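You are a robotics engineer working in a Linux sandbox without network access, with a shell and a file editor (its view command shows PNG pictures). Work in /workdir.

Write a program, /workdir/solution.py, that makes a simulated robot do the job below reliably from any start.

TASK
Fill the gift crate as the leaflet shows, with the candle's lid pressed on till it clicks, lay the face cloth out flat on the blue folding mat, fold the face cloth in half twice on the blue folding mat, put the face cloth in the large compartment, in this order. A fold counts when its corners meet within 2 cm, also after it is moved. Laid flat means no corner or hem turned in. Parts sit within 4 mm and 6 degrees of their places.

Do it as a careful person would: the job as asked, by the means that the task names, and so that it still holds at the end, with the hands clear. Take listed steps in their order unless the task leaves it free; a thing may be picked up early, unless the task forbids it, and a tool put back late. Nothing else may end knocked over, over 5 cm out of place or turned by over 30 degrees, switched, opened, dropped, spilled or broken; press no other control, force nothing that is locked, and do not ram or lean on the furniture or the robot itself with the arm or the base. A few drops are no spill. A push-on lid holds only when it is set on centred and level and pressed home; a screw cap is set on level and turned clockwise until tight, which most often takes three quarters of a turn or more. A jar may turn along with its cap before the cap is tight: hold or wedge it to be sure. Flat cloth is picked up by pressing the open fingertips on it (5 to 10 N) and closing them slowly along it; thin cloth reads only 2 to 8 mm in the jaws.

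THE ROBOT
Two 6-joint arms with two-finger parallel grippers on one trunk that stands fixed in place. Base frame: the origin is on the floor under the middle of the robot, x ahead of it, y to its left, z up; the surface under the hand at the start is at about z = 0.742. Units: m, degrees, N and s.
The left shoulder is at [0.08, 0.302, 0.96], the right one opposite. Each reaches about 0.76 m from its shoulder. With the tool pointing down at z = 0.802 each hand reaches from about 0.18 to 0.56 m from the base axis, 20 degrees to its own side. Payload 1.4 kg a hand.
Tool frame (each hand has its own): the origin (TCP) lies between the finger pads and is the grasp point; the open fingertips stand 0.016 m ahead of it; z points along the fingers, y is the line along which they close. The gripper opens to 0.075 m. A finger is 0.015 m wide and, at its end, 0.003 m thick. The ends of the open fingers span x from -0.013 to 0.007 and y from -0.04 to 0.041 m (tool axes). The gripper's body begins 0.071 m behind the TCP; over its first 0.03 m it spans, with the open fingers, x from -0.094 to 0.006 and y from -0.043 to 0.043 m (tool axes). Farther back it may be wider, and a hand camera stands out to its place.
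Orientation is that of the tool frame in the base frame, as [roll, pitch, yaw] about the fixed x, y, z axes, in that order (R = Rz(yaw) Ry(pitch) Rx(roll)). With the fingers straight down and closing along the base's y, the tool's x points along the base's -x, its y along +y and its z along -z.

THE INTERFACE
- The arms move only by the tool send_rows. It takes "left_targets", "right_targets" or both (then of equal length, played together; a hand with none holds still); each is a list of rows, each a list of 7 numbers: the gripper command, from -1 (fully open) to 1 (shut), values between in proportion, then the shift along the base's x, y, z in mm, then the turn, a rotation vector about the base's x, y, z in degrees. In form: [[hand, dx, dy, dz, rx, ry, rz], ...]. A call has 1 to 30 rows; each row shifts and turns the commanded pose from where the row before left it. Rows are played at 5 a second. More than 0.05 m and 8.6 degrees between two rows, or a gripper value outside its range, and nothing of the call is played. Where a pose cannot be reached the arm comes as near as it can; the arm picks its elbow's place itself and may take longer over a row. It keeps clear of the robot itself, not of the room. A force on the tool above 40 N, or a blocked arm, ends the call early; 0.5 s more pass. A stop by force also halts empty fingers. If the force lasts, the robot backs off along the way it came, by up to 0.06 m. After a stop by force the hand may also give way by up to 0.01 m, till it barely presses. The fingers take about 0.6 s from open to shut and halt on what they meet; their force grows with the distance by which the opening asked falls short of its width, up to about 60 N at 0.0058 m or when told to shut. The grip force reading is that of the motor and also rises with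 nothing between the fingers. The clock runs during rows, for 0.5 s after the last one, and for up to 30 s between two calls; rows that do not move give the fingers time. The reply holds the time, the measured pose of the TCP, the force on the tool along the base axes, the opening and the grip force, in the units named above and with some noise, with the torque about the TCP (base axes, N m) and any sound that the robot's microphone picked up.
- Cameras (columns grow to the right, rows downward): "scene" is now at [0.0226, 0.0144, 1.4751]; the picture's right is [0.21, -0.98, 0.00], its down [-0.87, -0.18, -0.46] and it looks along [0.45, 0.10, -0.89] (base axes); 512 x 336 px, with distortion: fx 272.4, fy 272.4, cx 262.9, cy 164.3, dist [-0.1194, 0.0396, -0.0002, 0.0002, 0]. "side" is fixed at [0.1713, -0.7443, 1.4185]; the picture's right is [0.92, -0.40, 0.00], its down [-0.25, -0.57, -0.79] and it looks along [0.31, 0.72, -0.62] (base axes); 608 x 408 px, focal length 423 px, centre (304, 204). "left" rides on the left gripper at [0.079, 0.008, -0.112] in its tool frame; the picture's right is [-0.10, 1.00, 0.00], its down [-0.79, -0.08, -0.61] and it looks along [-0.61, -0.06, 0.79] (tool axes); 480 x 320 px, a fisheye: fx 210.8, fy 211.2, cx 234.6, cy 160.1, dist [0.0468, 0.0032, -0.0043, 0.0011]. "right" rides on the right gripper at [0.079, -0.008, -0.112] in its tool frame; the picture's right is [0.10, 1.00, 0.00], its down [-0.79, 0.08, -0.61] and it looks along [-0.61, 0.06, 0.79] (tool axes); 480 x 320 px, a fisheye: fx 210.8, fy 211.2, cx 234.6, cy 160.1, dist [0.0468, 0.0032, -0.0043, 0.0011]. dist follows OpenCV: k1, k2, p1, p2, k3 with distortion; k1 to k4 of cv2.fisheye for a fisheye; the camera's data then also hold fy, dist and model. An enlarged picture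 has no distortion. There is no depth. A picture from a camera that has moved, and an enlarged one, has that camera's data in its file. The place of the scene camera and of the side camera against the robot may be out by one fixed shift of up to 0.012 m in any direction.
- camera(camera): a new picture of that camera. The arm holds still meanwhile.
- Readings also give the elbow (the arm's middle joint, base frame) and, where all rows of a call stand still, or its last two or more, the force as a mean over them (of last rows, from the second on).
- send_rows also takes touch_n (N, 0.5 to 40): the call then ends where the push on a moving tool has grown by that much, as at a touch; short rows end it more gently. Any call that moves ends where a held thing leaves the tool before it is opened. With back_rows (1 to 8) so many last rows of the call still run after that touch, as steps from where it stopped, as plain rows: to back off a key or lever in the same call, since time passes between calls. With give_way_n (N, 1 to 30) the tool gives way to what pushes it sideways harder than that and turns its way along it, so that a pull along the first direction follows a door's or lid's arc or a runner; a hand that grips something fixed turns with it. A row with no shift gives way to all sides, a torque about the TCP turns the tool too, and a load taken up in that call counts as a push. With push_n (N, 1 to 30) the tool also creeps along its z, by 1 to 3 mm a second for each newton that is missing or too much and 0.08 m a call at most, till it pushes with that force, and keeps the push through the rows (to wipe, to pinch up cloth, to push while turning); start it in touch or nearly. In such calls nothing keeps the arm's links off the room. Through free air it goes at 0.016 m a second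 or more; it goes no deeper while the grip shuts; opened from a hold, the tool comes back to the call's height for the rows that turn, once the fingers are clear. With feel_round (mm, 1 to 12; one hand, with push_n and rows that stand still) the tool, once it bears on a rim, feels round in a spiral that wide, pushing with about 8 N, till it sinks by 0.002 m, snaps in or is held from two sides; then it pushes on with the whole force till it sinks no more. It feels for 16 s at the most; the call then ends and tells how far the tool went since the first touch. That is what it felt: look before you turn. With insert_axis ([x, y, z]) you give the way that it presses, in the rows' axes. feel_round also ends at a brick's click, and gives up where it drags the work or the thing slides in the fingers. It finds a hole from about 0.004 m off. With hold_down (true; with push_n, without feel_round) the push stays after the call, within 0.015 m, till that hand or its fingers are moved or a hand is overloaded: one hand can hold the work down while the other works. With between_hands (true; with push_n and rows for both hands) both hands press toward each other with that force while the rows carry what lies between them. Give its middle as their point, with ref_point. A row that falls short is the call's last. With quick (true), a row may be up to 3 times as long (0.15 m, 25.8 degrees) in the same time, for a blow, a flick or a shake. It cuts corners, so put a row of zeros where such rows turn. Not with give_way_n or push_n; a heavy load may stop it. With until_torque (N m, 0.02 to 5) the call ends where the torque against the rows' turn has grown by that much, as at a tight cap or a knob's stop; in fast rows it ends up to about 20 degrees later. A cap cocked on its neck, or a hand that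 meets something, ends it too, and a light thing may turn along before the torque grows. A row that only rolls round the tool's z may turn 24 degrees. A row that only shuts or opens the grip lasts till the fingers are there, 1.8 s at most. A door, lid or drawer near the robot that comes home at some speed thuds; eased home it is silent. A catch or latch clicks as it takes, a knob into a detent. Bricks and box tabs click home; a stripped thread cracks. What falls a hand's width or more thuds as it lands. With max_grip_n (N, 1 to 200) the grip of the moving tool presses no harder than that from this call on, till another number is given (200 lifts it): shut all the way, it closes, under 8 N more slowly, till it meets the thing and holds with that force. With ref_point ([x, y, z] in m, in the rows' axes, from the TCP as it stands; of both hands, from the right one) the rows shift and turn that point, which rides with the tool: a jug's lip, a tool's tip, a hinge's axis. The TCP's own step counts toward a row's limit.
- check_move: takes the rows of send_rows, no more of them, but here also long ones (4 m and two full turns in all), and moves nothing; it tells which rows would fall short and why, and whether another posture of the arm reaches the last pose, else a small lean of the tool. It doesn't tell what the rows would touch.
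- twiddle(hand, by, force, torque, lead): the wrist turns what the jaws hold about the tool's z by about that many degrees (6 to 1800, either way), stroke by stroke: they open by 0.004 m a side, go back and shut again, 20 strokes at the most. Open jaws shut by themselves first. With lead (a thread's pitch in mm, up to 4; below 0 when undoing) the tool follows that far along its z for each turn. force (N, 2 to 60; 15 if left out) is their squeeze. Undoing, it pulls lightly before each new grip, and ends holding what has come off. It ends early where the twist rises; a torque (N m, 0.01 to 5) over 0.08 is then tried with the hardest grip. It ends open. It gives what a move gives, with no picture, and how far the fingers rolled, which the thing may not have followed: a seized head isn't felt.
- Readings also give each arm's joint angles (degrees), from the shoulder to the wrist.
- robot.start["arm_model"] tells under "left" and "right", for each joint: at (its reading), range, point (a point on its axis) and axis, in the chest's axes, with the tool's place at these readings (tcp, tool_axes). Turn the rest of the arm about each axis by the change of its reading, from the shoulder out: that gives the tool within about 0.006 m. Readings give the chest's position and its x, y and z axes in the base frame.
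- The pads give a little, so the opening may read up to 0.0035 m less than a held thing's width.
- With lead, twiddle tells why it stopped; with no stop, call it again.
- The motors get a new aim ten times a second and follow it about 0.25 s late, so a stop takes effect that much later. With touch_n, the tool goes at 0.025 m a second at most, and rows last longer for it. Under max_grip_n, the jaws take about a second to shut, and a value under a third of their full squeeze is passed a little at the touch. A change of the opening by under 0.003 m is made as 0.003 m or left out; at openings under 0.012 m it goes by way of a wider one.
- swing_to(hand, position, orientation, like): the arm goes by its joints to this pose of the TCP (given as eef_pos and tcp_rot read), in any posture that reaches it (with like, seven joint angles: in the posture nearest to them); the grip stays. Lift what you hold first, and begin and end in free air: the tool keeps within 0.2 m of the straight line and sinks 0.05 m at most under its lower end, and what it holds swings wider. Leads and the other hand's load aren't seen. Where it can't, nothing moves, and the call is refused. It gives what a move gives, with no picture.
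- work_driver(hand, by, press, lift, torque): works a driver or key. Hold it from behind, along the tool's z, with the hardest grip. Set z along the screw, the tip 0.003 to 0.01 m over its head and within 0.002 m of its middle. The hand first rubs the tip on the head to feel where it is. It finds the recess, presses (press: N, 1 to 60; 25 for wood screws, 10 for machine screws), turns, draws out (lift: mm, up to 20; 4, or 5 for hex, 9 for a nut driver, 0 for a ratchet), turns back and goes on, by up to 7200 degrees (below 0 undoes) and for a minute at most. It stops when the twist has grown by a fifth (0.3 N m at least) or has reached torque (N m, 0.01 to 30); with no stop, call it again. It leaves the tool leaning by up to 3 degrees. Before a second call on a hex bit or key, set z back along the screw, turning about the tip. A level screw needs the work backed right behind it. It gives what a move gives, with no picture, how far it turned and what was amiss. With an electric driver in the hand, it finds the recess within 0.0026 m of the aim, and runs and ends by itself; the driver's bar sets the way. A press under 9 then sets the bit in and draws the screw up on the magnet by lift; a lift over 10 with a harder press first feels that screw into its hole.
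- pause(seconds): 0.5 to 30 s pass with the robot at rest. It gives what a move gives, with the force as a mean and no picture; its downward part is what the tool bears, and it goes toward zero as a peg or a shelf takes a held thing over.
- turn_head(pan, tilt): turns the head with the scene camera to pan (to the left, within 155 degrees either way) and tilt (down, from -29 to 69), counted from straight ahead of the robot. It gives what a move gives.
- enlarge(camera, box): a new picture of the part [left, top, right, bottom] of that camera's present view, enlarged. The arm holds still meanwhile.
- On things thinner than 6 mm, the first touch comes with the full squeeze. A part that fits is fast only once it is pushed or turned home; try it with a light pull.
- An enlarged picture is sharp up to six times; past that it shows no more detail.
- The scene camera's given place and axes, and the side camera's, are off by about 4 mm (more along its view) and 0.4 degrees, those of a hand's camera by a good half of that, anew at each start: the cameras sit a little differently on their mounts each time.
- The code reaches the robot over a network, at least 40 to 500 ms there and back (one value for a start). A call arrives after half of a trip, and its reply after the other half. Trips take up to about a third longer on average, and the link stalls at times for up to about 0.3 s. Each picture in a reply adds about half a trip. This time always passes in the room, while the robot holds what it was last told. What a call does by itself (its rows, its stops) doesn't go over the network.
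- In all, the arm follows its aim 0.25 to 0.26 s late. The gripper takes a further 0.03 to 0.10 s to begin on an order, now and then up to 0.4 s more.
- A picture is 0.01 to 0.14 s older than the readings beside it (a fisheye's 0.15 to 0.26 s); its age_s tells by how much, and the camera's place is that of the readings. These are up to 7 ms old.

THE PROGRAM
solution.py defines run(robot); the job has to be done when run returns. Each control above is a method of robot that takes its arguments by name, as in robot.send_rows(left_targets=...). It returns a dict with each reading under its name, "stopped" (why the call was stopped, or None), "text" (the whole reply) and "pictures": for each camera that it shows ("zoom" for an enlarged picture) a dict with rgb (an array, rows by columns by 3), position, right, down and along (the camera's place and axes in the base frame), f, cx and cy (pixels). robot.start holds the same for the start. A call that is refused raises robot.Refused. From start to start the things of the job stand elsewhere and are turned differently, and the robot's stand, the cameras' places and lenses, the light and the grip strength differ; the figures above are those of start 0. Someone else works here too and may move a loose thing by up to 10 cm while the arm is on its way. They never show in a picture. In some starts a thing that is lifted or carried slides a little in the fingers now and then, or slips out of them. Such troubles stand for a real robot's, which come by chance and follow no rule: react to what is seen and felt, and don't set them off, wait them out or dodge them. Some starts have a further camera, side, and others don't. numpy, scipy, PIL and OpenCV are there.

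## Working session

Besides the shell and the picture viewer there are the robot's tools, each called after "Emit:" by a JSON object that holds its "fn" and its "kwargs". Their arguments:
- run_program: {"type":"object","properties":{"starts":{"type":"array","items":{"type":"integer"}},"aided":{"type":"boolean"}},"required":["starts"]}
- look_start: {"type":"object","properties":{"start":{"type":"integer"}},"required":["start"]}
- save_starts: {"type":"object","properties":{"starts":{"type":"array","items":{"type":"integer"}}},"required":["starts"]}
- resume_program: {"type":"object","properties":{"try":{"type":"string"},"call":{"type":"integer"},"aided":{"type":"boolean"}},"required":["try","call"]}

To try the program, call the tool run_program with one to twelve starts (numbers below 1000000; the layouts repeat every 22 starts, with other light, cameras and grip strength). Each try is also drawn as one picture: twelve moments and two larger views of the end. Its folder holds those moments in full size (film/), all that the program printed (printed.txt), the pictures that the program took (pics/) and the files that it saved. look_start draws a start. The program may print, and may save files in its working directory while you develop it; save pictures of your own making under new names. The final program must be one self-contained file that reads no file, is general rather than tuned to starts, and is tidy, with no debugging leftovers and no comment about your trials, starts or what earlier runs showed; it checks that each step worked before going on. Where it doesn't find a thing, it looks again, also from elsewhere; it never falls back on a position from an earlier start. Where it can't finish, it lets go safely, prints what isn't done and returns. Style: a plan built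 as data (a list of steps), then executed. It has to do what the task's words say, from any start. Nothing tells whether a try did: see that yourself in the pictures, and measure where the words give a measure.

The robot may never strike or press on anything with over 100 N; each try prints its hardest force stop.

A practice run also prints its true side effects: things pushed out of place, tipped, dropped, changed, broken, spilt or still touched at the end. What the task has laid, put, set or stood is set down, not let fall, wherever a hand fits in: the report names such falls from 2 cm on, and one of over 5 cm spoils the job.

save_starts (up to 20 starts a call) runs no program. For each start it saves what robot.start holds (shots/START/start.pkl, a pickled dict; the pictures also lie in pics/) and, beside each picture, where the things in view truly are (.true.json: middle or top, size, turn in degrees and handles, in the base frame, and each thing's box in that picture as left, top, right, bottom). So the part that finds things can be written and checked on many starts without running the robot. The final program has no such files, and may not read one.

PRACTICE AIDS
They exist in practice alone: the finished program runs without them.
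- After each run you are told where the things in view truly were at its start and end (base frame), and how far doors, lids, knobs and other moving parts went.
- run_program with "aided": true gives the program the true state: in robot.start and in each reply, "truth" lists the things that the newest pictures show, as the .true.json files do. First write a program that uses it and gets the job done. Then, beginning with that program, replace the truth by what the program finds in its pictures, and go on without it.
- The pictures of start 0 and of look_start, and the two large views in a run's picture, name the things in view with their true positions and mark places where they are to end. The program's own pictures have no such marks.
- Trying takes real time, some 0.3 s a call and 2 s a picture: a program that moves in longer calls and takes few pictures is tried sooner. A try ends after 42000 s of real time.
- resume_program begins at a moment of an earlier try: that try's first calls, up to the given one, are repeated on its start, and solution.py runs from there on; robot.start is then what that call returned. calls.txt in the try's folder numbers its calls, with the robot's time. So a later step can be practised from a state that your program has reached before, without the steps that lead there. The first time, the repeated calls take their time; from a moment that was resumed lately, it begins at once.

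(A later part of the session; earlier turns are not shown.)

```bash
cd /workdir; python3 dev/story.py 045 | cut -c1-700; cat src/g_crate.py
```

```text
572 1two1:56 2two:48 3oneR:42 4diagonal:61 5tip:97 6F1(2,-5)(6,5) e9 7F2(1,-4)(6,0)(2,-14) e13 8ST(8,0)(8,3)(-5,-7) X e50 10oneR:48 11diagonal:50 12tip:100 13F1(2,5)(0,10) e9 14F2(2,5)(0,6)(1,-4) e10 15ST(8,10)(2,10)(-1,1) e10 !DONE

574 !slip !slip !slip !moved !moved 1two1:53 2two:100 3F1(1,-1)(-9,9) e14 4F2(0,-2)(-1,-3)(7,-10) e10 5ST(11,6)(13,1)(11,-8) X e50 7oneR:47 8diagonal:44 9tip:88 10two:100 11F1(-5,-5)(-15,11) e18 12F2(-6,-4)(-4,11)(4,-1) e16 13ST(-8,15)(-7,21)(-6,10) e13 !DONE

576 1two:100 2F1(0,-3)(0,9) e10 3F2(1,-3)(5,-1)(2,-9) X e50 5oneR:50 6diagonal:48 7tip:71 8two:95 9F1(-2,-6)(5,2) e12 10F2(-4,-3)(5,2)(0,-13) e18 11ST(-7,7)(-5,14)(-17,2) e18 !DONE

577 !moved 1two:99 2F1(1,0)(-5,7) e7 3F2(1,1)(-12,7)(-6,-4) e11 4ST(-3,7)(-13,12)(-17,-2) X e50 !jaws 6oneR:26 9oneR:45 10diagonal:62 !slip 11tip:33 !moved 12two:33 13two:80 14two:99 15F1(-3,-6)(-3,7) e10 16F2(-6,-2)(-5,7)(-8,-9) e15 17ST(2,5)(0,11)(-6,-8) e20 19oneR:55 20diagonal:66 21two:100 22F1(-9,-2)(-4,10) e7 23F2(-9,-1)(-7,2)(2,-7) e12 24ST(-1,9)(6,10)(8,-1) e16 !DONE

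578 !e lid is not seen in its place !lid: the lid is not to be seen !noway !moved !moved !noway !noway !noway !noway !noway !noway !noway !noway !noway !noway !noway !noway !noway !noway !noway !noway !noway !noway !noway !noway !noway !noway !noway !noway !noway !noway !noway !noway !noway !noway !noway !noway !noway !noway !noway !noway !noway !noway !noway !noway !noway !noway !noway !noway !noway !noway !noway !noway !noway !noway !noway !noway !noway !noway !noway !noway

580 1two:100 2F1(4,-3)(-2,6) X e50 !jaws 4top:51 !face cloth: out of reach 5top:53 7two:100 8F1(-1,2)(0,10) e8 9F2(0,3)(4,7)(3,1) e7 10ST(8,4)(11,4)(5,1) e10 !DONE

583 !d pose is now the measured one !slip 1two:99 2F1(7,3)(2,8) e13 3F2(6,2)(9,5)(6,-3) X e50 5oneR:43 6one:44 7tip:100 8two:100 9F1(-14,-1)(-4,8) e10 10F2(-14,0)(-3,5)(-1,-6) e15 11ST(0,7)(11,11)(6,0) e18 !DONE

585 !d pose is now the measured one !moved lid does not sit in its place lid does not sit in its place !e lid is not seen in its place !moved !moved !moved !moved !moved !moved !moved !moved !noway !noway !noway !noway !noway !noway !noway !noway !noway !noway !noway !noway !noway !noway !noway !noway !noway !noway !noway !noway !noway !noway !noway !noway !noway !noway !noway !noway !noway !noway !noway !noway !noway !noway !noway !noway

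587 !slip !noway !noway !noway !noway !noway !noway !noway !noway !noway !noway !noway !noway !noway !noway !noway !noway !noway !noway !noway !noway !noway !noway !noway !noway !noway !noway !noway !noway !noway !noway !noway !noway !noway !noway !noway !noway !noway !noway !noway !noway !noway !noway !noway !noway !noway !noway !noway !noway !noway !noway !noway !noway !noway !noway !noway !noway !noway !noway !noway !noway

589 !moved 1two1:56 !jaws 2two:53 !jaws 3oneR:53 4one:46 5diagonal:32 !jaws 6oneR:33 7one:51 8diagonal:71 9two:100 10F1(-7,-2)(1,8) e8 11F2(-6,-1)(-2,1)(-3,-12) e15 12ST(-9,15)(-7,13)(-17,1) X e50 !jaws 14oneR:26 17oneR:23 !moved 18one:23 19one:49 20diagonal:52 !jaws 21tip:51 22tip:72 23two:86 24two:100 25F1(2,4)(1,10) e9 26F2(4,3)(8,9)(7,-5) e15 27ST(11,10)(11,12)(3,1) e25 !jaws 29oneR:26 32oneR:42 33one:46 34one:42 35diagonal:49 36two:43 37oneR:45 38one:42 39one:37 40two:62 !opped on its way: out of reach !noway 41tip:62 !opped on its way: out of reach 42tip:62 !opped on its way: out of reach 43tip:62 !opped on its way: out of reach 44tip:62 !jaws 45oneR:63 46one:50 47diagonal:61 48tip:100

591 !slip 1two:99 2F1(-3,0)(-9,7) e6 3F2(-2,0)(-4,3)(1,-8) X e50 5oneR:45 6one:60 !jaws 7tip:59 8tip:100 9F1(0,2)(-5,10) e9 10F2(0,2)(-6,0)(-5,-8) e6 11ST(6,7)(-4,1)(-6,-7) e33 13oneR:34 14one:46 15diagonal:51 16tip:97 17F1(-6,1)(3,12) e10 18F2(-6,2)(2,2)(-6,-7) e7 19ST(-6,9)(-3,10)(-9,-1) e12 !DONE

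592 !der: the divider did not go in 1two1:50 2two:99 3F1(-3,-4)(0,4) e3 4F2(-3,-4)(6,-1)(4,-12) e13 5ST(9,6)(11,10)(0,6) X e50 !jaws 7oneR:25 10oneR:47 11diagonal:47 !jaws 12tip:47 13tip:80 14two:100 15F1(-3,-13)(-4,4) e22 !jaws 17top:49 !jaws 18top:49 20two:50 21oneR:38 22one:56 23diagonal:38 24two1:40 25two:77 26two:100 27F1(-2,-3)(1,7) e7 28F2(-2,-3)(10,6)(6,-10) e21 !jaws 30oneR:27 31one:26 32one:25 33two:32 !jaws 34oneR:34 35one:41 36one:41 37diagonal:60 !slip 38tip:100 39F1(1,1)(-4,9) e7 40F2(1,1)(0,-2)(2,-9) e8 41ST(9,4)(7,3)(4,-4) e14 !DONE



# ---------------------------------------------------------------- filling the crate

@dataclass
class Fit:
    """Where a part belongs in its host's frame, how deep its seat is, how the hand may be tilted, the way in,
    and the force in newtons that presses it home.

    Each point of the way says how far the part's low edge is ahead of the side of the mouth and how deep in it,
    in millimetres, and the part's slant and yaw in degrees. The low edge dips in short of that side and is pushed
    against it, which the soft wrist allows; then the part is brought level.
    """
    host: str
    place: Pose
    depth: float
    tilts: tuple
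    way: tuple
    force: float = 8


FITS = {
    "divider": Fit("crate", level((0.066, 0, CRATE_FLOOR), 90), 0.040, (-20, 30),
                   ((-2, 6, 5, 0), (6, 7, 5, 0), (6, 9, 1.5, 0), (6, 10, -1, 0),
                    (6, 11, -1.5, 1.2), (6, 12, -2, -1.2), (3, 15, -1, 0))),
    "insert": Fit("crate", level((0.1022, 0, CRATE_FLOOR), -90), 0.040, (0, 45),
                  ((-4, 6, 5, 0), (4, 7, 5, 0), (4, 9, 1.5, 0), (3, 13, -1, 0))),
    "lid": Fit("candle", Pose((0, 0, 0.0365)), 0.0075, (15, 35), ((-3, 3.5, -12, 0), (1, 4.5, -12, 0), (2, 4.5, -4, 0), (1, 5.5, 0, 0)), 28),
    **{name: Fit("insert", Pose((x / 1000, 0, 0.012)), 0.014, (30, 40),
                 ((-0.15 * radius, 3.5, 18, 0), (2, 5.5, 18, 0), (3, 5.5, 18, 0), (3, 8, 0, 0)), 28 if name == "candle" else 8)
       for name, (x, radius) in HOLES.items()}}

GRIP_FORCE = 40
CRATE_LEEWAY = 0.043


class Packer:
    """Puts the parts in their places. The right hand seats them; what it can't take as it lies goes by way of the mat."""

    def __init__(self, bench):
        self.bench, self.rig, self.parts = bench, bench.rig, bench.parts
        self.presses = self.slides = self.failures = 0
        self.crate_spot = self.carry = None

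    def pack(self, name):
        part, trouble = self.parts[name], None
        self.crate_spot = self.crate_spot or self.parts["crate"].pose
        self.rig.snapped, self.presses, self.slides, self.failures = False, 0, 0, 0
        for _ in range(20):
            try:
                if trouble:
                    self.free_hands()
                    self.bench.find(self.parts["crate"])
                    self.bench.find(part, self.goal(part), mistrust=0.04 * min(self.failures - 1, 4))
                trouble = None
                if not self.is_home(part):
                    self.advance(part)
                if self.is_home(part):
                    part.seated_in = self.parts[FITS[name].host]
                    if part.round:
                        part.pose = self.goal(part).at_height(part.pose.p[2])
                    return
            except Failed as failure:
                trouble, self.failures = failure, self.failures + 1
                print(f"{name}: {trouble}")
        raise trouble or Failed(f"the {name} does not sit in its place")

    def goal(self, part):
        fit = FITS[part.name]
        return self.parts[fit.host].pose @ fit.place

    def entering(self, part, goal, onward, ahead, dip, slant, yaw=0):
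        """The part's pose at a point of its way into the goal."""
        fit = FITS[part.name]
        turn = about(UP, yaw) @ about(np.cross(UP, onward), slant)
        edge = onward * part.half[0] * np.sign(fit.way[0][2])
        return Pose(goal.p + (fit.depth - dip / 1000) * UP + ahead / 1000 * onward + edge - turn @ edge, turn @ goal.R)

    def entries(self, part, goal):
        """The part's poses right over the goal, ready to enter it with one or the other end first."""
        ways = [self.parts["crate"].pose.R[:, 0]] * 2 if part.round else [goal.R[:, 0], -goal.R[:, 0]]
        return stack([self.entering(part, goal, onward, 0, -10, FITS[part.name].way[0][2]) for onward in ways])

    def is_home(self, part):
        off, top = self.goal(part).inv() @ part.pose, 2 * part.middle
        if part.name == "lid":
            return self.rig.snapped and norm(off.p) < 0.009
        turn = 0 if part.round else abs(wrap(off.yaw, 180 if part.name == "divider" else 360))
        return norm(off(top) - top) < 0.0045 and abs(off.p[2]) < 0.0035 and max(off.lean, turn) < 4

    def stages(self, part):
        """Poses on a free spot of the mat that both hands reach well."""
        mat, things = self.bench.mat, self.bench.things(part)
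        spots = mat([(x, y, 0) for x in np.arange(-0.11, 0.1, 0.02) for y in np.arange(-0.1, 0.1, 0.02)])
        room = np.min([thing.distance(spots + 0.01 * UP) for thing in things], 0)
        spot = spots[np.argmin(norm(spots[:, :2] - (0.37, 0)) - 3 * np.minimum(room, 0.11))]
        poses = [level(spot, yaw) for yaw in ([0] if part.round else range(0, 360, 60))]
        if part.round and part.fallen:
            poses += [part.resting(spot, pose.R) for pose in resting_poses(part, True)[::4]]
        return poses

    def advance(self, part):
        """Takes the part one stretch toward its place, or first slides what is out of reach nearer."""
        bench, fit, crate = self.bench, FITS[part.name], self.parts["crate"]
        off = self.goal(part).inv() @ part.pose
        # the candle sits so tight that pulling it out again would take the insert along
        if part.round and norm(off.p[:2]) < 0.005 and off.p[2] < 0.7 * fit.depth and (self.presses < 2 or part.name == "candle"):
            self.press(part)
            return
        planner = Planner(part, bench.arms, bench.things(part), self.failures)
        if self.slide(crate, partial(self.cost_with_crate_at, part)) or self.slide(part, planner.cost_to_take):
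            return
        if part.fallen and not part.round:
            self.stand_up(part, planner.hand_over())
            return
        goal = self.goal(part)
        carry = self.carry = planner.carry(goal, self.entries(part, goal), fit.tilts, self.stages(part))
        if carry is None:
            self.drag(part)
            return
        self.pick(part, carry)
        self.presses = self.failures = 0
        if carry.final:
            self.seat(carry.arm, self.parts[fit.host].pose.inv() @ carry.place)
        else:
            self.set_down(carry.arm, carry.place)

    def cost_with_crate_at(self, part, pose):
        """How hard it is to seat the part with the crate at this pose. At full stretch a hand presses outward as well as down."""
        crate, arm = self.parts["crate"], self.bench.arms["right"]
        moved, candle = pose.p - self.crate_spot.p, pose @ FITS["insert"].place @ FITS["candle"].place
        if norm(moved) > CRATE_LEEWAY and pose is not crate.pose:
            return np.inf
        cost = pose.angle_to(crate.pose) / 3 + 200 * max(0, moved[1]) + 300 * max(0, norm((candle.p - arm.chain.base)[:2]) - 0.535)
        if part.name == "divider":
            goal = pose @ FITS[part.name].place
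            cost += Planner(part, self.bench.arms, []).rate("right", goal, self.entries(part, goal))[0].min()
        return cost

    def approach(self, arm, part, grip, width):
        """Brings the hand over the grip and finds the part anew with the hand's own camera."""
        tool = part.pose @ grip
        centres, radii, _ = HAND_BALLS[arm.hand]
        rise = part.pose(part.hull)[:, 2].max() + 0.015 - (tool(centres)[:, 2] - radii).min()
        self.bench.hover(arm, tool.raised(max(rise, 0.03)), width)
        view = self.rig.look(arm.hand, part.pose(part.hull) if part.round else None, 0.02)
        askew = np.abs(part.pose.R[2]).max() < 0.998
        leeway = doubt(4, 4 if part.round or askew else 2, 3 if askew else 0.3, 2 * part.shows_yaw(part.pose))
        if not self.bench.accept(part, track(view, part, part.pose, leeway, self.bench.things())):
            raise Failed(f"the {part.name} is no longer where it was")
        tool = part.pose @ grip
        self.rig.guide(arm, [tool.raised(max(rise - 0.01, 0.02)), tool], ease=3)
        if norm(arm.pose.p - tool.p) > 0.007:
            raise Failed(f"the hand did not get to the {part.name}")

    def slide(self, part, cost_at):
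        """Draws the part over the table with shut fingertips, if that brings it into easier reach."""
        mat = Part("mat", "mat", [box(*1000 * MAT_HALF, (-5, 0))], pose=self.bench.mat)
        plan = plan_slide(part, self.bench.arms, self.bench.things(part) + [mat], cost_at, 3 * max(0.3, 1 + self.slides - self.failures))
        if plan is None:
            return False
        self.slides += 1
        arm, tool, shift, end = plan
        self.approach(arm, part, part.pose.inv() @ tool, 0.0)
        tool, way, steps = arm.aim, unit(shift), np.arange(0.003, 0.03, 0.001)
        gaps = hand_clearance(arm, stack([tool.shifted((step - 0.003) * way) for step in steps]), 0, [part])[0]
        bearing_down = tool.raised(-hooks_of(part)[2])
        drawn = bearing_down.shifted(shift + steps[np.argmax(gaps <= 0)] * way)
        self.rig.guide(arm, [bearing_down, drawn], 0.03 if part.round else 0.07, rows=2)
        short, eased = np.clip((drawn.p - arm.pose.p) @ way, 0, 0.015), drawn.shifted(-0.006 * way)
        self.rig.guide(arm, [drawn.shifted(short * way)] * 2 + [eased, eased.at_height(tool.p[2] + 0.035)], 0.07, rows=2)
        start = part.pose
        self.bench.settle(part, end)
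        self.bench.find(part, start)
        return True

    def drag(self, part):
        """Shuts the jaws on a fallen part, even askew, and drags it toward the free spot of the mat."""
        plan = part.round and plan_drag(part, self.bench.arms, self.bench.things(part), self.stages(part)[0].p)
        if not plan:
            raise Failed(f"there is no way to take the {part.name} as it lies")
        arm, width, tool, shift = plan
        self.approach(arm, part, part.pose.inv() @ tool, width)
        self.rig.grip({arm.hand: 0.0}, max_grip_n=GRIP_FORCE)
        self.rig.guide(arm, [arm.aim.raised(0.003), arm.aim.shifted(shift + 0.003 * UP)], 0.07, ease=2)
        self.rig.grip({arm.hand: width})
        self.rig.guide(arm, arm.aim.raised(0.05))
        self.bench.settle(part, part.pose.shifted(shift))
        self.bench.find(part)

    def stand_up(self, part, carries):
        """Takes up the fallen divider or insert, passes it to the other hand in the air, and stands it on the mat."""
        if carries is None:
            raise Failed(f"there is no way to take the {part.name} as it lies")
        bench, (giving, taking) = self.bench, carries
        giver, taker = giving.arm, taking.arm
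        self.carry = replace(giving, place=Pose(R=about(EX, roll_of(part))))
        self.pick(part, replace(giving, grip=giving.grip.shifted(-0.003 * part.pose.R[2])))
        bench.hover(giver, giving.place @ giver.held.inv())
        self.measure_load(giver, self.rig.look(giver.hand), 3, slack=3)
        self.rig.guide(giver, giving.place @ giver.held.inv(), ease=2)
        part.pose = giver.pose @ giver.held
        tool = part.pose @ taking.grip
        bench.travel({giver.hand: giver.aim, taker.hand: tool.shifted(-0.06 * tool.R[:, 2])}, {taker.hand: min(taking.hold.width + 0.039, FULL_OPENING)})
        self.rig.guide(taker, tool, ease=3)
        self.seize(part, taking)
        self.carry, giver.load = taking, None
        self.rig.grip({giver.hand: FULL_OPENING})
        self.rig.guide(giver, giver.aim.shifted(-0.05 * giver.aim.R[:, 2]))
        bench.travel({taker.hand: taker.aim})
        self.put_aside(taker)
        bench.find(part)

    def pick(self, part, carry):
        self.approach(carry.arm, part, carry.grip, carry.hold.width + carry.hold.spare)
        self.seize(part, carry)

    def seize(self, part, carry):
        arm, hold = carry.arm, carry.hold
        self.rig.grip({arm.hand: 0.0}, max_grip_n=GRIP_FORCE)
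        if not max(hold.width - 0.008, 0.0015) < arm.opening < hold.width + 0.004:
            raise Failed(f"the jaws did not close on the {part.name}")
        # the jaws centre the part and turn it square to themselves
        slack = (part.pose @ carry.grip).twist_to(arm.pose) * (1, 0, 1, 0, 1, 0)
        arm.load, arm.held = part, carry.grip.nudged(slack).inv()

    def measure_load(self, arm, view, leeway, slack=0.8, aloft=True):
        """Finds how the load truly lies in the jaws. It can slide along the pads and turn about their normal, aloft even by much."""
        part, axes = arm.load, arm.pose.R
        if arm.opening < 0.0015:
            raise Failed(f"the {part.name} has slipped out of the jaws")
        guess = arm.pose @ arm.held
        swing = np.r_[np.cross(axes[:, 1], guess(part.middle) - arm.pose.p), axes[:, 1]] * np.radians(1)
        freedoms = np.array([np.r_[axes[:, 0], 0, 0, 0] / 1000, np.r_[axes[:, 2], 0, 0, 0] / 1000, swing])
        slack = doubt(slack, slack, 0.6 * slack, 0 if part.round else slack)

        def fitted(sizes, sag=0, turn=0):
            start = displaced(part, guess, np.r_[-sag * axes[2, ::2], turn] @ freedoms)
            return track(view, part, start, freedoms.T @ np.diag(np.square(sizes)) @ freedoms + slack, self.bench.things())

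        near, far = fitted(np.multiply(leeway, (1, 1, 1.5))), fitted(np.minimum(np.multiply(leeway, (3, 3, 9)), 9))
        if aloft and leeway and max(near.quality, far.quality) < (0.63 if part.round else 0.56):
            far = best_of(fitted((3, 3, 5), sag, turn) for sag in (0, 9, 18) for turn in range(-24, 25, 12))
        sighting = far if far.quality > near.quality + 0.12 else near
        if sighting.quality > 0.4:
            arm.held = arm.pose.inv() @ sighting.pose
        part.pose = arm.pose @ arm.held

    def sight(self, arm, place, leeway, host=None, aloft=True):
        """Measures the load in the jaws, and the host under it. Returns whether the host is where it was."""
        part, things, found = arm.load, self.bench.things(), True
        hull = (arm.pose @ arm.held)(part.hull)
        around = place.p + np.array([(x, y, 0.012) for x in (-0.025, 0.025) for y in (-0.045, 0.045)])
        view = self.rig.look(arm.hand, np.r_[hull, around] if part.round else None, 0.01)
        edge_on = part.name == "divider"
        self.measure_load(arm, view, 0 if edge_on else leeway, aloft=aloft)
        if host:
            uncertainty = doubt(1.5 * leeway, 0.75 * leeway, 0.2, 0 if host.round else leeway / 2)
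            sighting = track(view, host, host.pose, uncertainty, things)
            if sighting.quality < SURE:
                farther = track(view, host, host.pose, uncertainty + doubt(5, 0, 2 * host.round, 0), things)
                sighting = farther if farther.quality > max(sighting.quality, LIKELY) + 0.12 else sighting
            found = sighting.quality > LIKELY
            if found:
                crate = self.parts["crate"]
                self.bench.settle(crate, crate.pose.shifted(sighting.pose.p - host.pose.p))
                self.bench.settle(host, sighting.pose)
        if edge_on:
            view = self.rig.look("scene", np.r_[hull, place(part.hull)], 0.04)
            if host and found:
                view.pose = host.pose @ track(view, host, host.pose, doubt(2, 0, 0, 0.5), things).pose.inv() @ view.pose
            self.measure_load(arm, view, max(leeway, 1.5), 0.3 if host else 1.5, aloft)
        return found

    def set_down(self, arm, place):
        self.bench.hover(arm, place.raised(0.02) @ arm.held.inv())
        self.sight(arm, place, 1.5)
        self.rig.guide(arm, [place.raised(height) @ arm.held.inv() for height in (0.012, -0.0005)], 0.05, ease=2)
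        self.let_go(arm)

    def let_go(self, arm):
        """Opens the jaws as far as there is room, and rises clear of what they held."""
        part, tool = arm.load, arm.pose
        part.pose, arm.load = tool @ arm.held, None
        widths = np.minimum(arm.opening + np.array([0.016, 0.012, 0.009, 0.006]), FULL_OPENING)
        things = self.bench.things() if part.holes else self.bench.things(part)
        room = hand_clearance(arm, stack([tool] * len(widths)), widths, things)[0]
        self.rig.grip({arm.hand: widths[np.argmax(np.minimum(room, 0.001))]})
        self.rig.guide(arm, tool.raised(part.pose(part.hull)[:, 2].max() + 0.01 - tool(TIP)[2]))

    def free_hands(self):
        """After a mishap: sets down what is still held, and lifts both hands clear."""
        self.rig.call("pause", seconds=0.5)
        for arm in self.bench.arms.values():
            if arm.load and arm.opening < 0.0015:
                arm.load.pose, arm.load = None, None
            if not arm.load and arm.width == 0:
                self.rig.grip({arm.hand: min(arm.opening + 0.012, FULL_OPENING)})
            if arm.pose.p[2] < 0.88:
                self.rig.move({arm.hand: arm.aim.raised(0.88 - arm.pose.p[2])}, 0.12)
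            self.rig.take_bearings(arm)
        for arm in self.bench.arms.values():
            if arm.load:
                self.put_aside(arm)

    def put_aside(self, arm):
        """Sets the load down on the free spot of the mat, the same way up as it was to be carried."""
        spot = self.stages(arm.load)[0].p
        places = stack([arm.load.resting(spot, about(UP, yaw) @ self.carry.place.R) for yaw in range(0, 360, 10)])
        costs = awkwardness(arm, places @ arm.held.inv(), arm.opening + 0.016, self.bench.things(arm.load), 0.02)
        self.set_down(arm, places[costs.argmin()])

    def seat(self, arm, place):
        """Lines the load up by eye over its place in the host's frame, and works it in from a slant."""
        part, fit, rig = arm.load, FITS[arm.load.name], self.rig
        host, rear = self.parts[fit.host], self.parts["crate"].pose.R[:, 0]
        onward = rear if part.round else (host.pose @ place).R[:, 0] * (1 if arm.held.R[0, 0] > 0 else -1)
        back, _, slant, _ = fit.way[0]

        def tool(*point):
            return self.entering(part, host.pose @ place, onward, *point) @ arm.held.inv()

        def sunk():
            self.sight(arm, host.pose @ place, 1 if part.round else 2, None if host.round else host, aloft=False)
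            off = (host.pose @ place).inv() @ part.pose
            high = off.p[2] + (0 if part.round else np.abs(off.R[2, :2]) @ part.half[:2])
            return (fit.depth - high) * (norm(off.p[:2]) < 0.008)

        self.bench.hover(arm, tool(back, -18, slant))
        if not self.sight(arm, host.pose @ place, 2, host):
            raise Failed(f"the {host.name} is no longer where it was")
        for attempt in range(6):
            last = stack([tool(0, 1000 * fit.depth - 3, 0)])
            if arm.margin(last)[0] < 0.3 or np.min(hand_clearance(arm, last, arm.opening, self.bench.things(part))) < -0.0035:
                raise Failed(f"the {part.name} has shifted too far in the jaws")
            aside = 0.0004 * attempt * direction(137 * attempt)
            for _ in range(3):
                rig.guide(arm, tool(back, -5, slant).shifted(aside), 0.06, ease=3)
                rig.come_to_rest(arm)
                self.sight(arm, host.pose @ place, 0.7, host)
                if norm((part.pose.p - tool(back, -5, slant)(arm.held.p) - aside)[:2]) < 0.0015:
                    break
            rig.guide(arm, [tool(*point).shifted(aside) for point in fit.way], 0.04, rows=2, rest=1)
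            if sunk() > (0.002 if host.round else 0.003):
                bias = (0.0005 * onward + 0.0012 * rear) * (not host.round)
                rig.guide(arm, tool(0, 1000 * fit.depth + 1.5, 0).shifted(bias), 0.05, ease=2)
                if sunk() > max(fit.depth - 0.006, 0.003):
                    break
            rig.guide(arm, arm.aim.raised(tool(0, -10, 0).p[2] - arm.aim.p[2]), 0.08, ease=2)
            self.sight(arm, host.pose @ place, 2, host)
        else:
            raise Failed(f"the {part.name} did not go in")
        self.let_go(arm)
        if host.round:
            self.press(part)
        else:
            self.inspect(part)

    def press(self, part):
        """Presses on the part's top with shut fingertips, toward its high side."""
        arm = self.bench.arms["right"]
        top = part.pose(2 * part.middle) - 0.07 * at_height(part.pose.R[:, 2], 0)
        out = bearing(top - arm.chain.base)
        axes = [attitude(out, tilt, roll) for tilt in range(10, 41, 5) for roll in range(-90, 91, 30)]
        tools = stack([Pose(top - R @ TIP, R) for R in axes])
        things = self.bench.things(part, self.parts["candle"])
        tool = tools[np.argmin(awkwardness(arm, tools.raised(-0.008), 0, things, 0.03) + 20 * tools.R[:, 2, 2])]
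        self.approach(arm, part, part.pose.inv() @ tool, 0.0)
        tool = arm.aim
        self.rig.play({arm.hand: []}, 12, push_n=FITS[part.name].force + min(2 * self.presses, 2), insert_axis=[0, 0, -1])
        self.presses += 1
        self.rig.move({arm.hand: arm.aim.at_height(tool.p[2] + 0.05)}, 0.1)
        self.rig.take_bearings(arm)
        self.inspect(part)

    def review(self, part):
        """Finds how the part and all that it sits in truly lie; returns whether the part shows."""
        guesses, lean = [level(at_height(part.pose.p, TABLE_Z), part.pose.yaw)], 0
        if part.name in FITS:
            self.review(self.parts[FITS[part.name].host])
            goal = self.goal(part)
            guesses, lean = ([guesses[0].at_height(goal.p[2])], 0) if part.seated_in else ([goal, part.pose], 1.5)
        if part.round and part.seated_in:
            return True
        return self.bench.accept(part, self.bench.close_look(part, guesses, doubt(2.5, lean, lean, 0 if part.round else 1)))

    def inspect(self, part):
        self.bench.travel({})
        if not self.review(part):
            raise Failed(f"the {part.name} is not seen in its place")

    def confirm(self):
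        """Checks that all that was packed still shows in its place."""
        crate, things = self.parts["crate"], self.bench.things()
        self.bench.find(crate)
        view = self.rig.look("scene", crate.pose(crate.hull), 0.035)
        astray = [part.name for part in map(self.parts.get, FITS) if track(view, part, part.pose, doubt(1.5, 1.5, 1, 0), things).quality < 0.33]
        if astray:
            raise Failed("out of place: " + ", ".join(astray))
```

```bash
cd /workdir && for s in 578 585; do echo == $s; sed -n '/PACK candle/,$p' runs/045_start$s/log.txt | grep -v "spot" | head -95 | cut -c1-175 | grep -v "track \(crate\|insert\|bath\)" ; done
```

```text
== 578
[179 308s] PACK candle
[179 308s]  PICK candle left hd 0 tilt 25 -> hd -40 tilt 25 tip [ 0.8  0.  24. ] w 0.038 final False
[180 314s]    travel l [0.552 0.279 0.808] m 38.3 lag [-0.03  0.26  0.28 -0.6   0.37  0.28] o 0.055
[181 314s]    track candle q 0.91 moved [-0.1 -0.1  2. ] 0.0° err [-0.1  0.4  1.6] lean 0.0/0
[182 316s]    guide l z 0.7800 off [0.6 0.5 0.8] [ 0.1 -0.1 -0.2] F [0. 1. 1.] o 0.055
[182 316s]  SEIZE
[183 318s]    grip {'left': (0.0, 0.0367, 39.2)}
[183 318s]  SET_DOWN
[184 321s]    travel l [ 0.366 -0.004  0.799] m 54.6 lag [ 0.22 -0.63  0.55 -1.02  0.65  0.57] o 0.0365
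[185 321s]    track candle q 0.80 moved [-0.3 -0.  -0.8] 1.5° err [-1.3 -0.6  2.5] lean 1.2/0
[185 321s]    track candle q 0.81 moved [-0.3 -0.  -0.8] 1.5° err [-1.3 -0.6  2.5] lean 1.2/0
[186 324s]    guide l z 0.7798 off [-1.   0.2  2.6] [ 0.2 -0.1 -0.1] F [-1.  2. 14.] o 0.0365
[186 324s]  LET_GO
[187 326s]    grip {'left': (0.0525, 0.0526, 0.0)}
[188 327s]    guide l z 0.8047 off [ 2.2 -2.6  1.2] [-0.5 -0.6  0. ] F [ 0.  0. -1.] o 0.0526
[188 327s]  PICK candle right hd 40 tilt 40 -> hd -1 tilt 40 tip [ 3.6  0.  24. ] w 0.038 final True
[189 334s]    travel r [ 0.364 -0.007  0.811] m 55.0 lag [ 0.13  0.23  0.17 -0.68  0.28  0.42] o 0.0545
[190 334s]    track candle q 0.82 moved [ 2.   2.9 -0.3] 0.3° err [0.  2.2 1.9] lean 0.4/0
[191 336s]    guide r z 0.7809 off [-1.3  0.5 -0.3] [0.1 0.1 0.1] F [-0. -0.  2.] o 0.0545
[191 336s]  SEIZE
[192 338s]    grip {'right': (0.0, 0.0367, 39.6)}
[192 338s]  SEAT
[193 343s]    travel r [ 0.587 -0.31   0.832] m 16.3 lag [-0.2  -0.03  0.72 -0.89 -0.15 -0.58] o 0.0365
[194 343s]    track candle q 0.88 moved [-0.1  0.8 -0.6] 4.5° err [ 1.4 -1.2 -0.4] lean 13.6/14
[194 343s]    track candle q 0.88 moved [-0.1  0.8 -0.6] 4.5° err [ 1.4 -1.2 -0.4] lean 13.6/14
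[194 343s]    rel [-0.9  5.1 37. ] lean 13.4 
[195 345s]    guide r z 0.8186 off [1.  0.3 2.4] [ 0.1 -0.5  0. ] F [0. 1. 0.] o 0.0365
[196 345s]    track candle q 0.89 moved [-0.1 -0.   0.1] 0.2° err [ 2.2 -1.3 -1.4] lean 17.6/18
[196 345s]    track candle q 0.90 moved [-0.2 -0.   0.1] 0.1° err [ 2.2 -1.3 -1.4] lean 17.6/18
[196 345s]    rel [-1.6 -0.4 27.5] lean 17.3 
[197 352s]    guide r z 0.8006 off [-0.2  0.4  0.1] [-0.2  0.  -0. ] F [ 3. -0.  0.] o 0.0367
[198 352s]    track candle q 0.50 moved [-3.5 -0.  -2.5] 0.5° err [-0.3 -1.4 -6.2] lean 0.8/15
[198 352s]    track candle q 0.89 moved [-3.5 -0.   1.1] 15.8° err [-0.2 -1.4 -2.6] lean 16.1/15
[198 352s]    rel [-3.6  0.9  9.2] lean 15.8 
[199 355s]    guide r z 0.7907 off [-0.4  0.5  2.8] [-0.1  0.4 -0. ] F [-2. -1.  4.] o 0.0367
[200 355s]    track candle q 0.88 moved [-0.  0.  0.] 0.0° err [-0.6 -0.5 -4.6] lean 0.7/1
[200 355s]    track candle q 0.88 moved [-0.  0.  0.] 0.0° err [-0.6 -0.5 -4.6] lean 0.7/1
[200 355s]    rel [0.9 0.8 1.3] lean 0.4 
[200 355s]  LET_GO
[201 357s]    grip {'right': (0.0457, 0.0456, 0.0)}
[202 358s]    guide r z 0.8151 off [2.4 1.4 2.2] [ 0.1 -0.8 -0.1] F [ 0.  0. -2.] o 0.0456
[206 361s]    track candle q 0.91 moved [ 2.4 -0.9  2.2] 0.6° err [ 1.8 -0.1 -1.8] lean 0.6/1
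[206 361s]    track candle q 0.90 moved [2.8 0.2 2.3] 1.2° err [ 2.2 -0.3 -2.3] lean 0.6/1
[206 361s] HOME candle [-0.  -0.   2.2] {'centre': [0.585, -0.3, 0.784], 'yaw': 173.0, 'tilt': 1, 'foot_top_z': [0.762, 0.807]}
[206 361s] CHECKPOINT 206
[206 361s] PACK bath salts
[206 361s]  PICK bath salts left hd -10 tilt 50 -> hd -50 tilt 50 tip [ 5.5  0.  47. ] w 0.034 final False
[207 368s]    travel l [0.693 0.173 0.831] m 21.1 lag [ 0.12  0.21  0.14 -0.69  0.31  0.44] o 0.0497
[209 370s]    guide l z 0.7995 off [-0.  -1.6  0.5] [-0.1 -0.   0. ] F [ 1. -0.  2.] o 0.0497
[209 370s]  SEIZE
[210 372s]    grip {'left': (0.0, 0.0334, 36.7)}
[210 372s]  SET_DOWN
[211 376s]    travel l [ 0.367 -0.004  0.821] m 41.4 lag [-0.05  0.2   0.59 -1.8  -0.48 -0.36] o 0.0334
[213 378s]    guide l z 0.7994 off [ 1.1 -1.5  3.3] [-0.9 -0.5 -0.4] F [-5.  4. 11.] o 0.0334
[213 378s]  LET_GO
[214 380s]    grip {'left': (0.0494, 0.0494, 0.0)}
[215 381s]    guide l z 0.8287 off [ 3.1 -2.3  3.2] [-0.7 -0.9 -0. ] F [ 1. -1. -2.] o 0.0494
[215 381s]  PICK bath salts right hd 40 tilt 40 -> hd 9 tilt 40 tip [ 3.6  0.  47. ] w 0.034 final True
[216 387s]    travel r [ 0.366 -0.009  0.838] m 57.4 lag [ 0.01  0.03  0.35 -0.82  0.38  0.45] o 0.0487
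[218 390s]    guide r z 0.8037 off [-0.2 -0.5 -0.4] [-0.1 -0.2 -0.2] F [0. 0. 1.] o 0.0487
[218 390s]  SEIZE
[219 391s]    grip {'right': (0.0, 0.0334, 37.2)}
[219 391s]  SEAT
[220 396s]    travel r [ 0.595 -0.268  0.853] m 8.0 lag [ 0.    0.46 -0.01 -0.55 -0.34 -0.38] o 0.0334
[221 396s]    rel [-5.1  1.9 39.1] lean 17.9 
[222 398s]    guide r z 0.8385 off [ 0.5  1.4 -0.7] [0.2 0.  0. ] F [-6. -0.  0.] o 0.0334
[223 398s]    rel [-2.1  2.5 23.4] lean 18.0 
[224 400s]    guide r z 0.8387 off [ 0.   0.9 -0.4] [-0.1 -0.1 -0. ] F [-3. -0. -1.] o 0.0334
[225 400s]    rel [-1.3  0.5 24.1] lean 17.8 
[226 406s]    guide r z 0.8228 off [-3.5  0.6 -3.1] [-0.2  1.2  0. ] F [ 4.  0. -2.] o 0.0334
== 585
[196 376s] PACK candle
[196 376s]  PICK candle left hd 0 tilt 35 -> hd -50 tilt 35 tip [ 2.7  0.  24. ] w 0.038 final False
[197 382s]    travel l [0.589 0.272 0.807] m 36.1 lag [ 0.08  0.36  0.09 -0.38  0.36  0.53] o 0.055
[198 382s]    track candle q 0.91 moved [-1.3  1.7 -0.3] 0.3° err [-1.   1.8 -0.8] lean 0.3/0
[199 385s]    guide l z 0.7768 off [ 1.4 -0.7  0.4] [ 0.1 -0.2 -0. ] F [-1.  0.  2.] o 0.055
[199 385s]  SEIZE
[200 387s]    grip {'left': (0.0, 0.0366, 34.6)}
[200 387s]  SET_DOWN
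[201 391s]    travel l [ 0.419 -0.069  0.8  ] m 42.7 lag [ 0.04  0.19 -0.03 -0.66 -0.55 -0.51] o 0.0366
[202 391s]    track candle q 0.79 moved [-0.2 -0.1  0.1] 1.1° err [-0.8 -1.7  2. ] lean 0.8/0
[202 391s]    track candle q 0.79 moved [-0.2 -0.1  0.1] 1.1° err [-0.8 -1.7  2. ] lean 0.8/0
[203 394s]    guide l z 0.7789 off [-0.5  0.9  1.5] [ 0.1  0.2 -0.1] F [-2.  2.  8.] o 0.0366
[203 394s]  LET_GO
[204 395s]    grip {'left': (0.0526, 0.0527, 0.1)}
[205 396s]    guide l z 0.8027 off [ 0.5 -1.2  0.8] [-0.  -0.2 -0.2] F [ 1. -1. -2.] o 0.0527
[205 396s]  PICK candle right hd 30 tilt 45 -> hd -10 tilt 45 tip [ 4.6  0.  24. ] w 0.038 final True
[206 403s]    travel r [ 0.416 -0.071  0.809] m 47.9 lag [ 0.13 -0.3   0.14  0.26  0.3   0.54] o 0.0538
[207 403s]    track candle q 0.83 moved [ 0.6  3.5 -0.6] 0.2° err [-0.9  1.4  0.4] lean 0.2/0
[208 406s]    guide r z 0.7787 off [-0.4  0.   0.8] [ 0.1 -0.1  0.1] F [-0. -1.  2.] o 0.0538
[208 406s]  SEIZE
[209 407s]    grip {'right': (0.0, 0.0366, 35.1)}
[209 407s]  SEAT
[210 413s]    travel r [ 0.603 -0.456  0.832] m 9.7 lag [-0.06  1.32 -1.73  0.45 -0.11 -0.29] o 0.0366
[212 414s]    track candle q 0.85 moved [ 0.7  0.9 -0.9] 0.9° err [ 0.4 -0.9 -0. ] lean 16.9/18
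[212 414s]    track candle q 0.85 moved [ 0.7  0.9 -0.9] 0.9° err [ 0.4 -0.9 -0. ] lean 16.9/18
[212 414s]    rel [-2.2  2.7 36.5] lean 16.8 
[213 417s]    guide r z 0.8204 off [-1.7  0.6 -0.5] [ 0.3  0.3 -0. ] F [-2.  1.  0.] o 0.0366
[214 417s]    track candle q 0.87 moved [-0.1 -0.   0.1] 0.0° err [ 0.9 -0.8  0.3] lean 18.4/19
[214 417s]    track candle q 0.87 moved [-0.1 -0.   0.1] 0.0° err [ 0.9 -0.8  0.3] lean 18.4/19
[214 417s]    rel [-4.4  0.7 25.1] lean 18.2 
[215 419s]    guide r z 0.8202 off [-0.2  0.9 -0.6] [0.1 0.1 0. ] F [-6.  2. -1.] o 0.0366
[216 419s]    track candle q 0.87 moved [-0.  0.  0.] 0.0° err [ 1.2 -0.7 -0. ] lean 18.3/19
[216 419s]    track candle q 0.87 moved [-0.  0.  0.] 0.0° err [ 1.2 -0.7 -0. ] lean 18.3/19
[216 419s]    rel [-2.8  0.6 24.6] lean 18.1 
[217 425s]    guide r z 0.8023 off [-3.1  0.1 -0.9] [-0.1  0.9 -0.1] F [ 2. -1. -0.] o 0.0366
[218 425s]    track candle q 0.82 moved [-1.4  0.3  0.2] 3.7° err [-1.2 -0.  -1.4] lean 4.8/5
[218 425s]    track candle q 0.84 moved [-1.6  0.3  0.2] 3.8° err [-1.4 -0.  -1.4] lean 4.9/5
[218 425s]    rel [-3.1  0.5  6.1] lean 4.6 
[219 428s]    guide r z 0.7944 off [-1.6  0.2  2.9] [0.2 0.5 0.1] F [-2.  1.  4.] o 0.0366
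[220 428s]    track candle q 0.69 moved [-0.2 -0.   0. ] 0.2° err [-2.4 -0.1 -2.4] lean 0.9/1
[220 428s]    track candle q 0.68 moved [-0.6 -0.   0.1] 0.3° err [-2.9 -0.1 -2.4] lean 0.9/1
[220 428s]    rel [-0.8  0.2  2.1] lean 0.7 
[220 428s]  LET_GO
[221 430s]    grip {'right': (0.0456, 0.0455, 0.3)}
[222 431s]    guide r z 0.8189 off [ 1.4 -0.8  1.8] [-0.1 -0.5 -0. ] F [-0.  1. -1.] o 0.0455
[226 434s]    track candle q 0.89 moved [ 3.3 -1.6  3. ] 2.0° err [ 1.8 -1.3 -2. ] lean 2.0/1
[226 434s]    track candle q 0.91 moved [ 2.9 -0.1  1.9] 1.4° err [ 0.5 -0.2 -0.5] lean 2.2/1
[226 434s]  PRESS
[227 442s]    travel r [ 0.592 -0.458  0.85 ] m 17.5 lag [ 0.03 -0.12  0.68 -0.86  0.38  0.35] o 0.0
[228 442s]    track candle q 0.85 moved [-1.3 -2.1  0.2] 0.3° err [-0.8 -2.4 -0.3] lean 2.0/1
[229 444s]    guide r z 0.8202 off [-0.1  0.5 -0.8] [ 0.   0.1 -0. ] F [-2.  0.  1.] o 0.0
[236 455s]    track candle q 0.86 moved [-2.7 -2.3  1. ] 3.1° err [ 2.2 -1.4 -2. ] lean 3.1/3
[236 455s]    track candle q 0.24 moved [-7.3 -2.6  0.3] 0.3° err [ 7.9 -6.   2. ] lean 2.2/3
[236 455s] HOME candle [-0. -0.  1.] {'centre': [0.584, -0.451, 0.783], 'yaw': -158.0, 'tilt': 3, 'foot_top_z': [0.76, 0.807]}
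[236 455s] CHECKPOINT 236
[236 455s] PACK bath salts
[236 455s]  PICK bath salts left hd -40 tilt 45 -> hd -50 tilt 45 tip [ 4.6  0.  47. ] w 0.034 final False
[237 462s]    travel l [0.654 0.128 0.832] m 13.3 lag [ 0.04  0.35 -0.06 -0.31 -0.6   0.19] o 0.0497
[239 464s]    guide l z 0.7984 off [ 1.2 -0.8  0.9] [-0.2 -0.3  0.1] F [ 0. -0.  2.] o 0.0497
[239 464s]  SEIZE
[240 466s]    grip {'left': (0.0, 0.0331, 35.3)}
[240 466s]  SET_DOWN
[241 470s]    travel l [ 0.42  -0.07   0.822] m 51.3 lag [ 0.06 -0.45  0.22 -0.88  0.3   0.28] o 0.0331
[243 472s]    guide l z 0.8005 off [-0.5  0.8  1.8] [ 0.   0.1 -0. ] F [-3.  4.  7.] o 0.0331
[243 472s]  LET_GO
[244 474s]    grip {'left': (0.0491, 0.049, 0.0)}
[245 475s]    guide l z 0.8278 off [ 3.6 -2.8  3.5] [-0.7 -0.7 -0. ] F [-1. -1. -1.] o 0.049
[245 475s]  PICK bath salts right hd 30 tilt 45 -> hd -2 tilt 45 tip [ 4.6  0.  53. ] w 0.034 final True
[246 482s]    travel r [ 0.416 -0.071  0.839] m 49.7 lag [-0.12  0.35 -0.34 -0.32  0.31  0.42] o 0.0506
[247 482s] PRINT bath salts: the bath salts is no longer where it was
[247 482s]  FREE_HANDS
[249 486s]  FIND crate
[251 489s]  FIND bath salts
```

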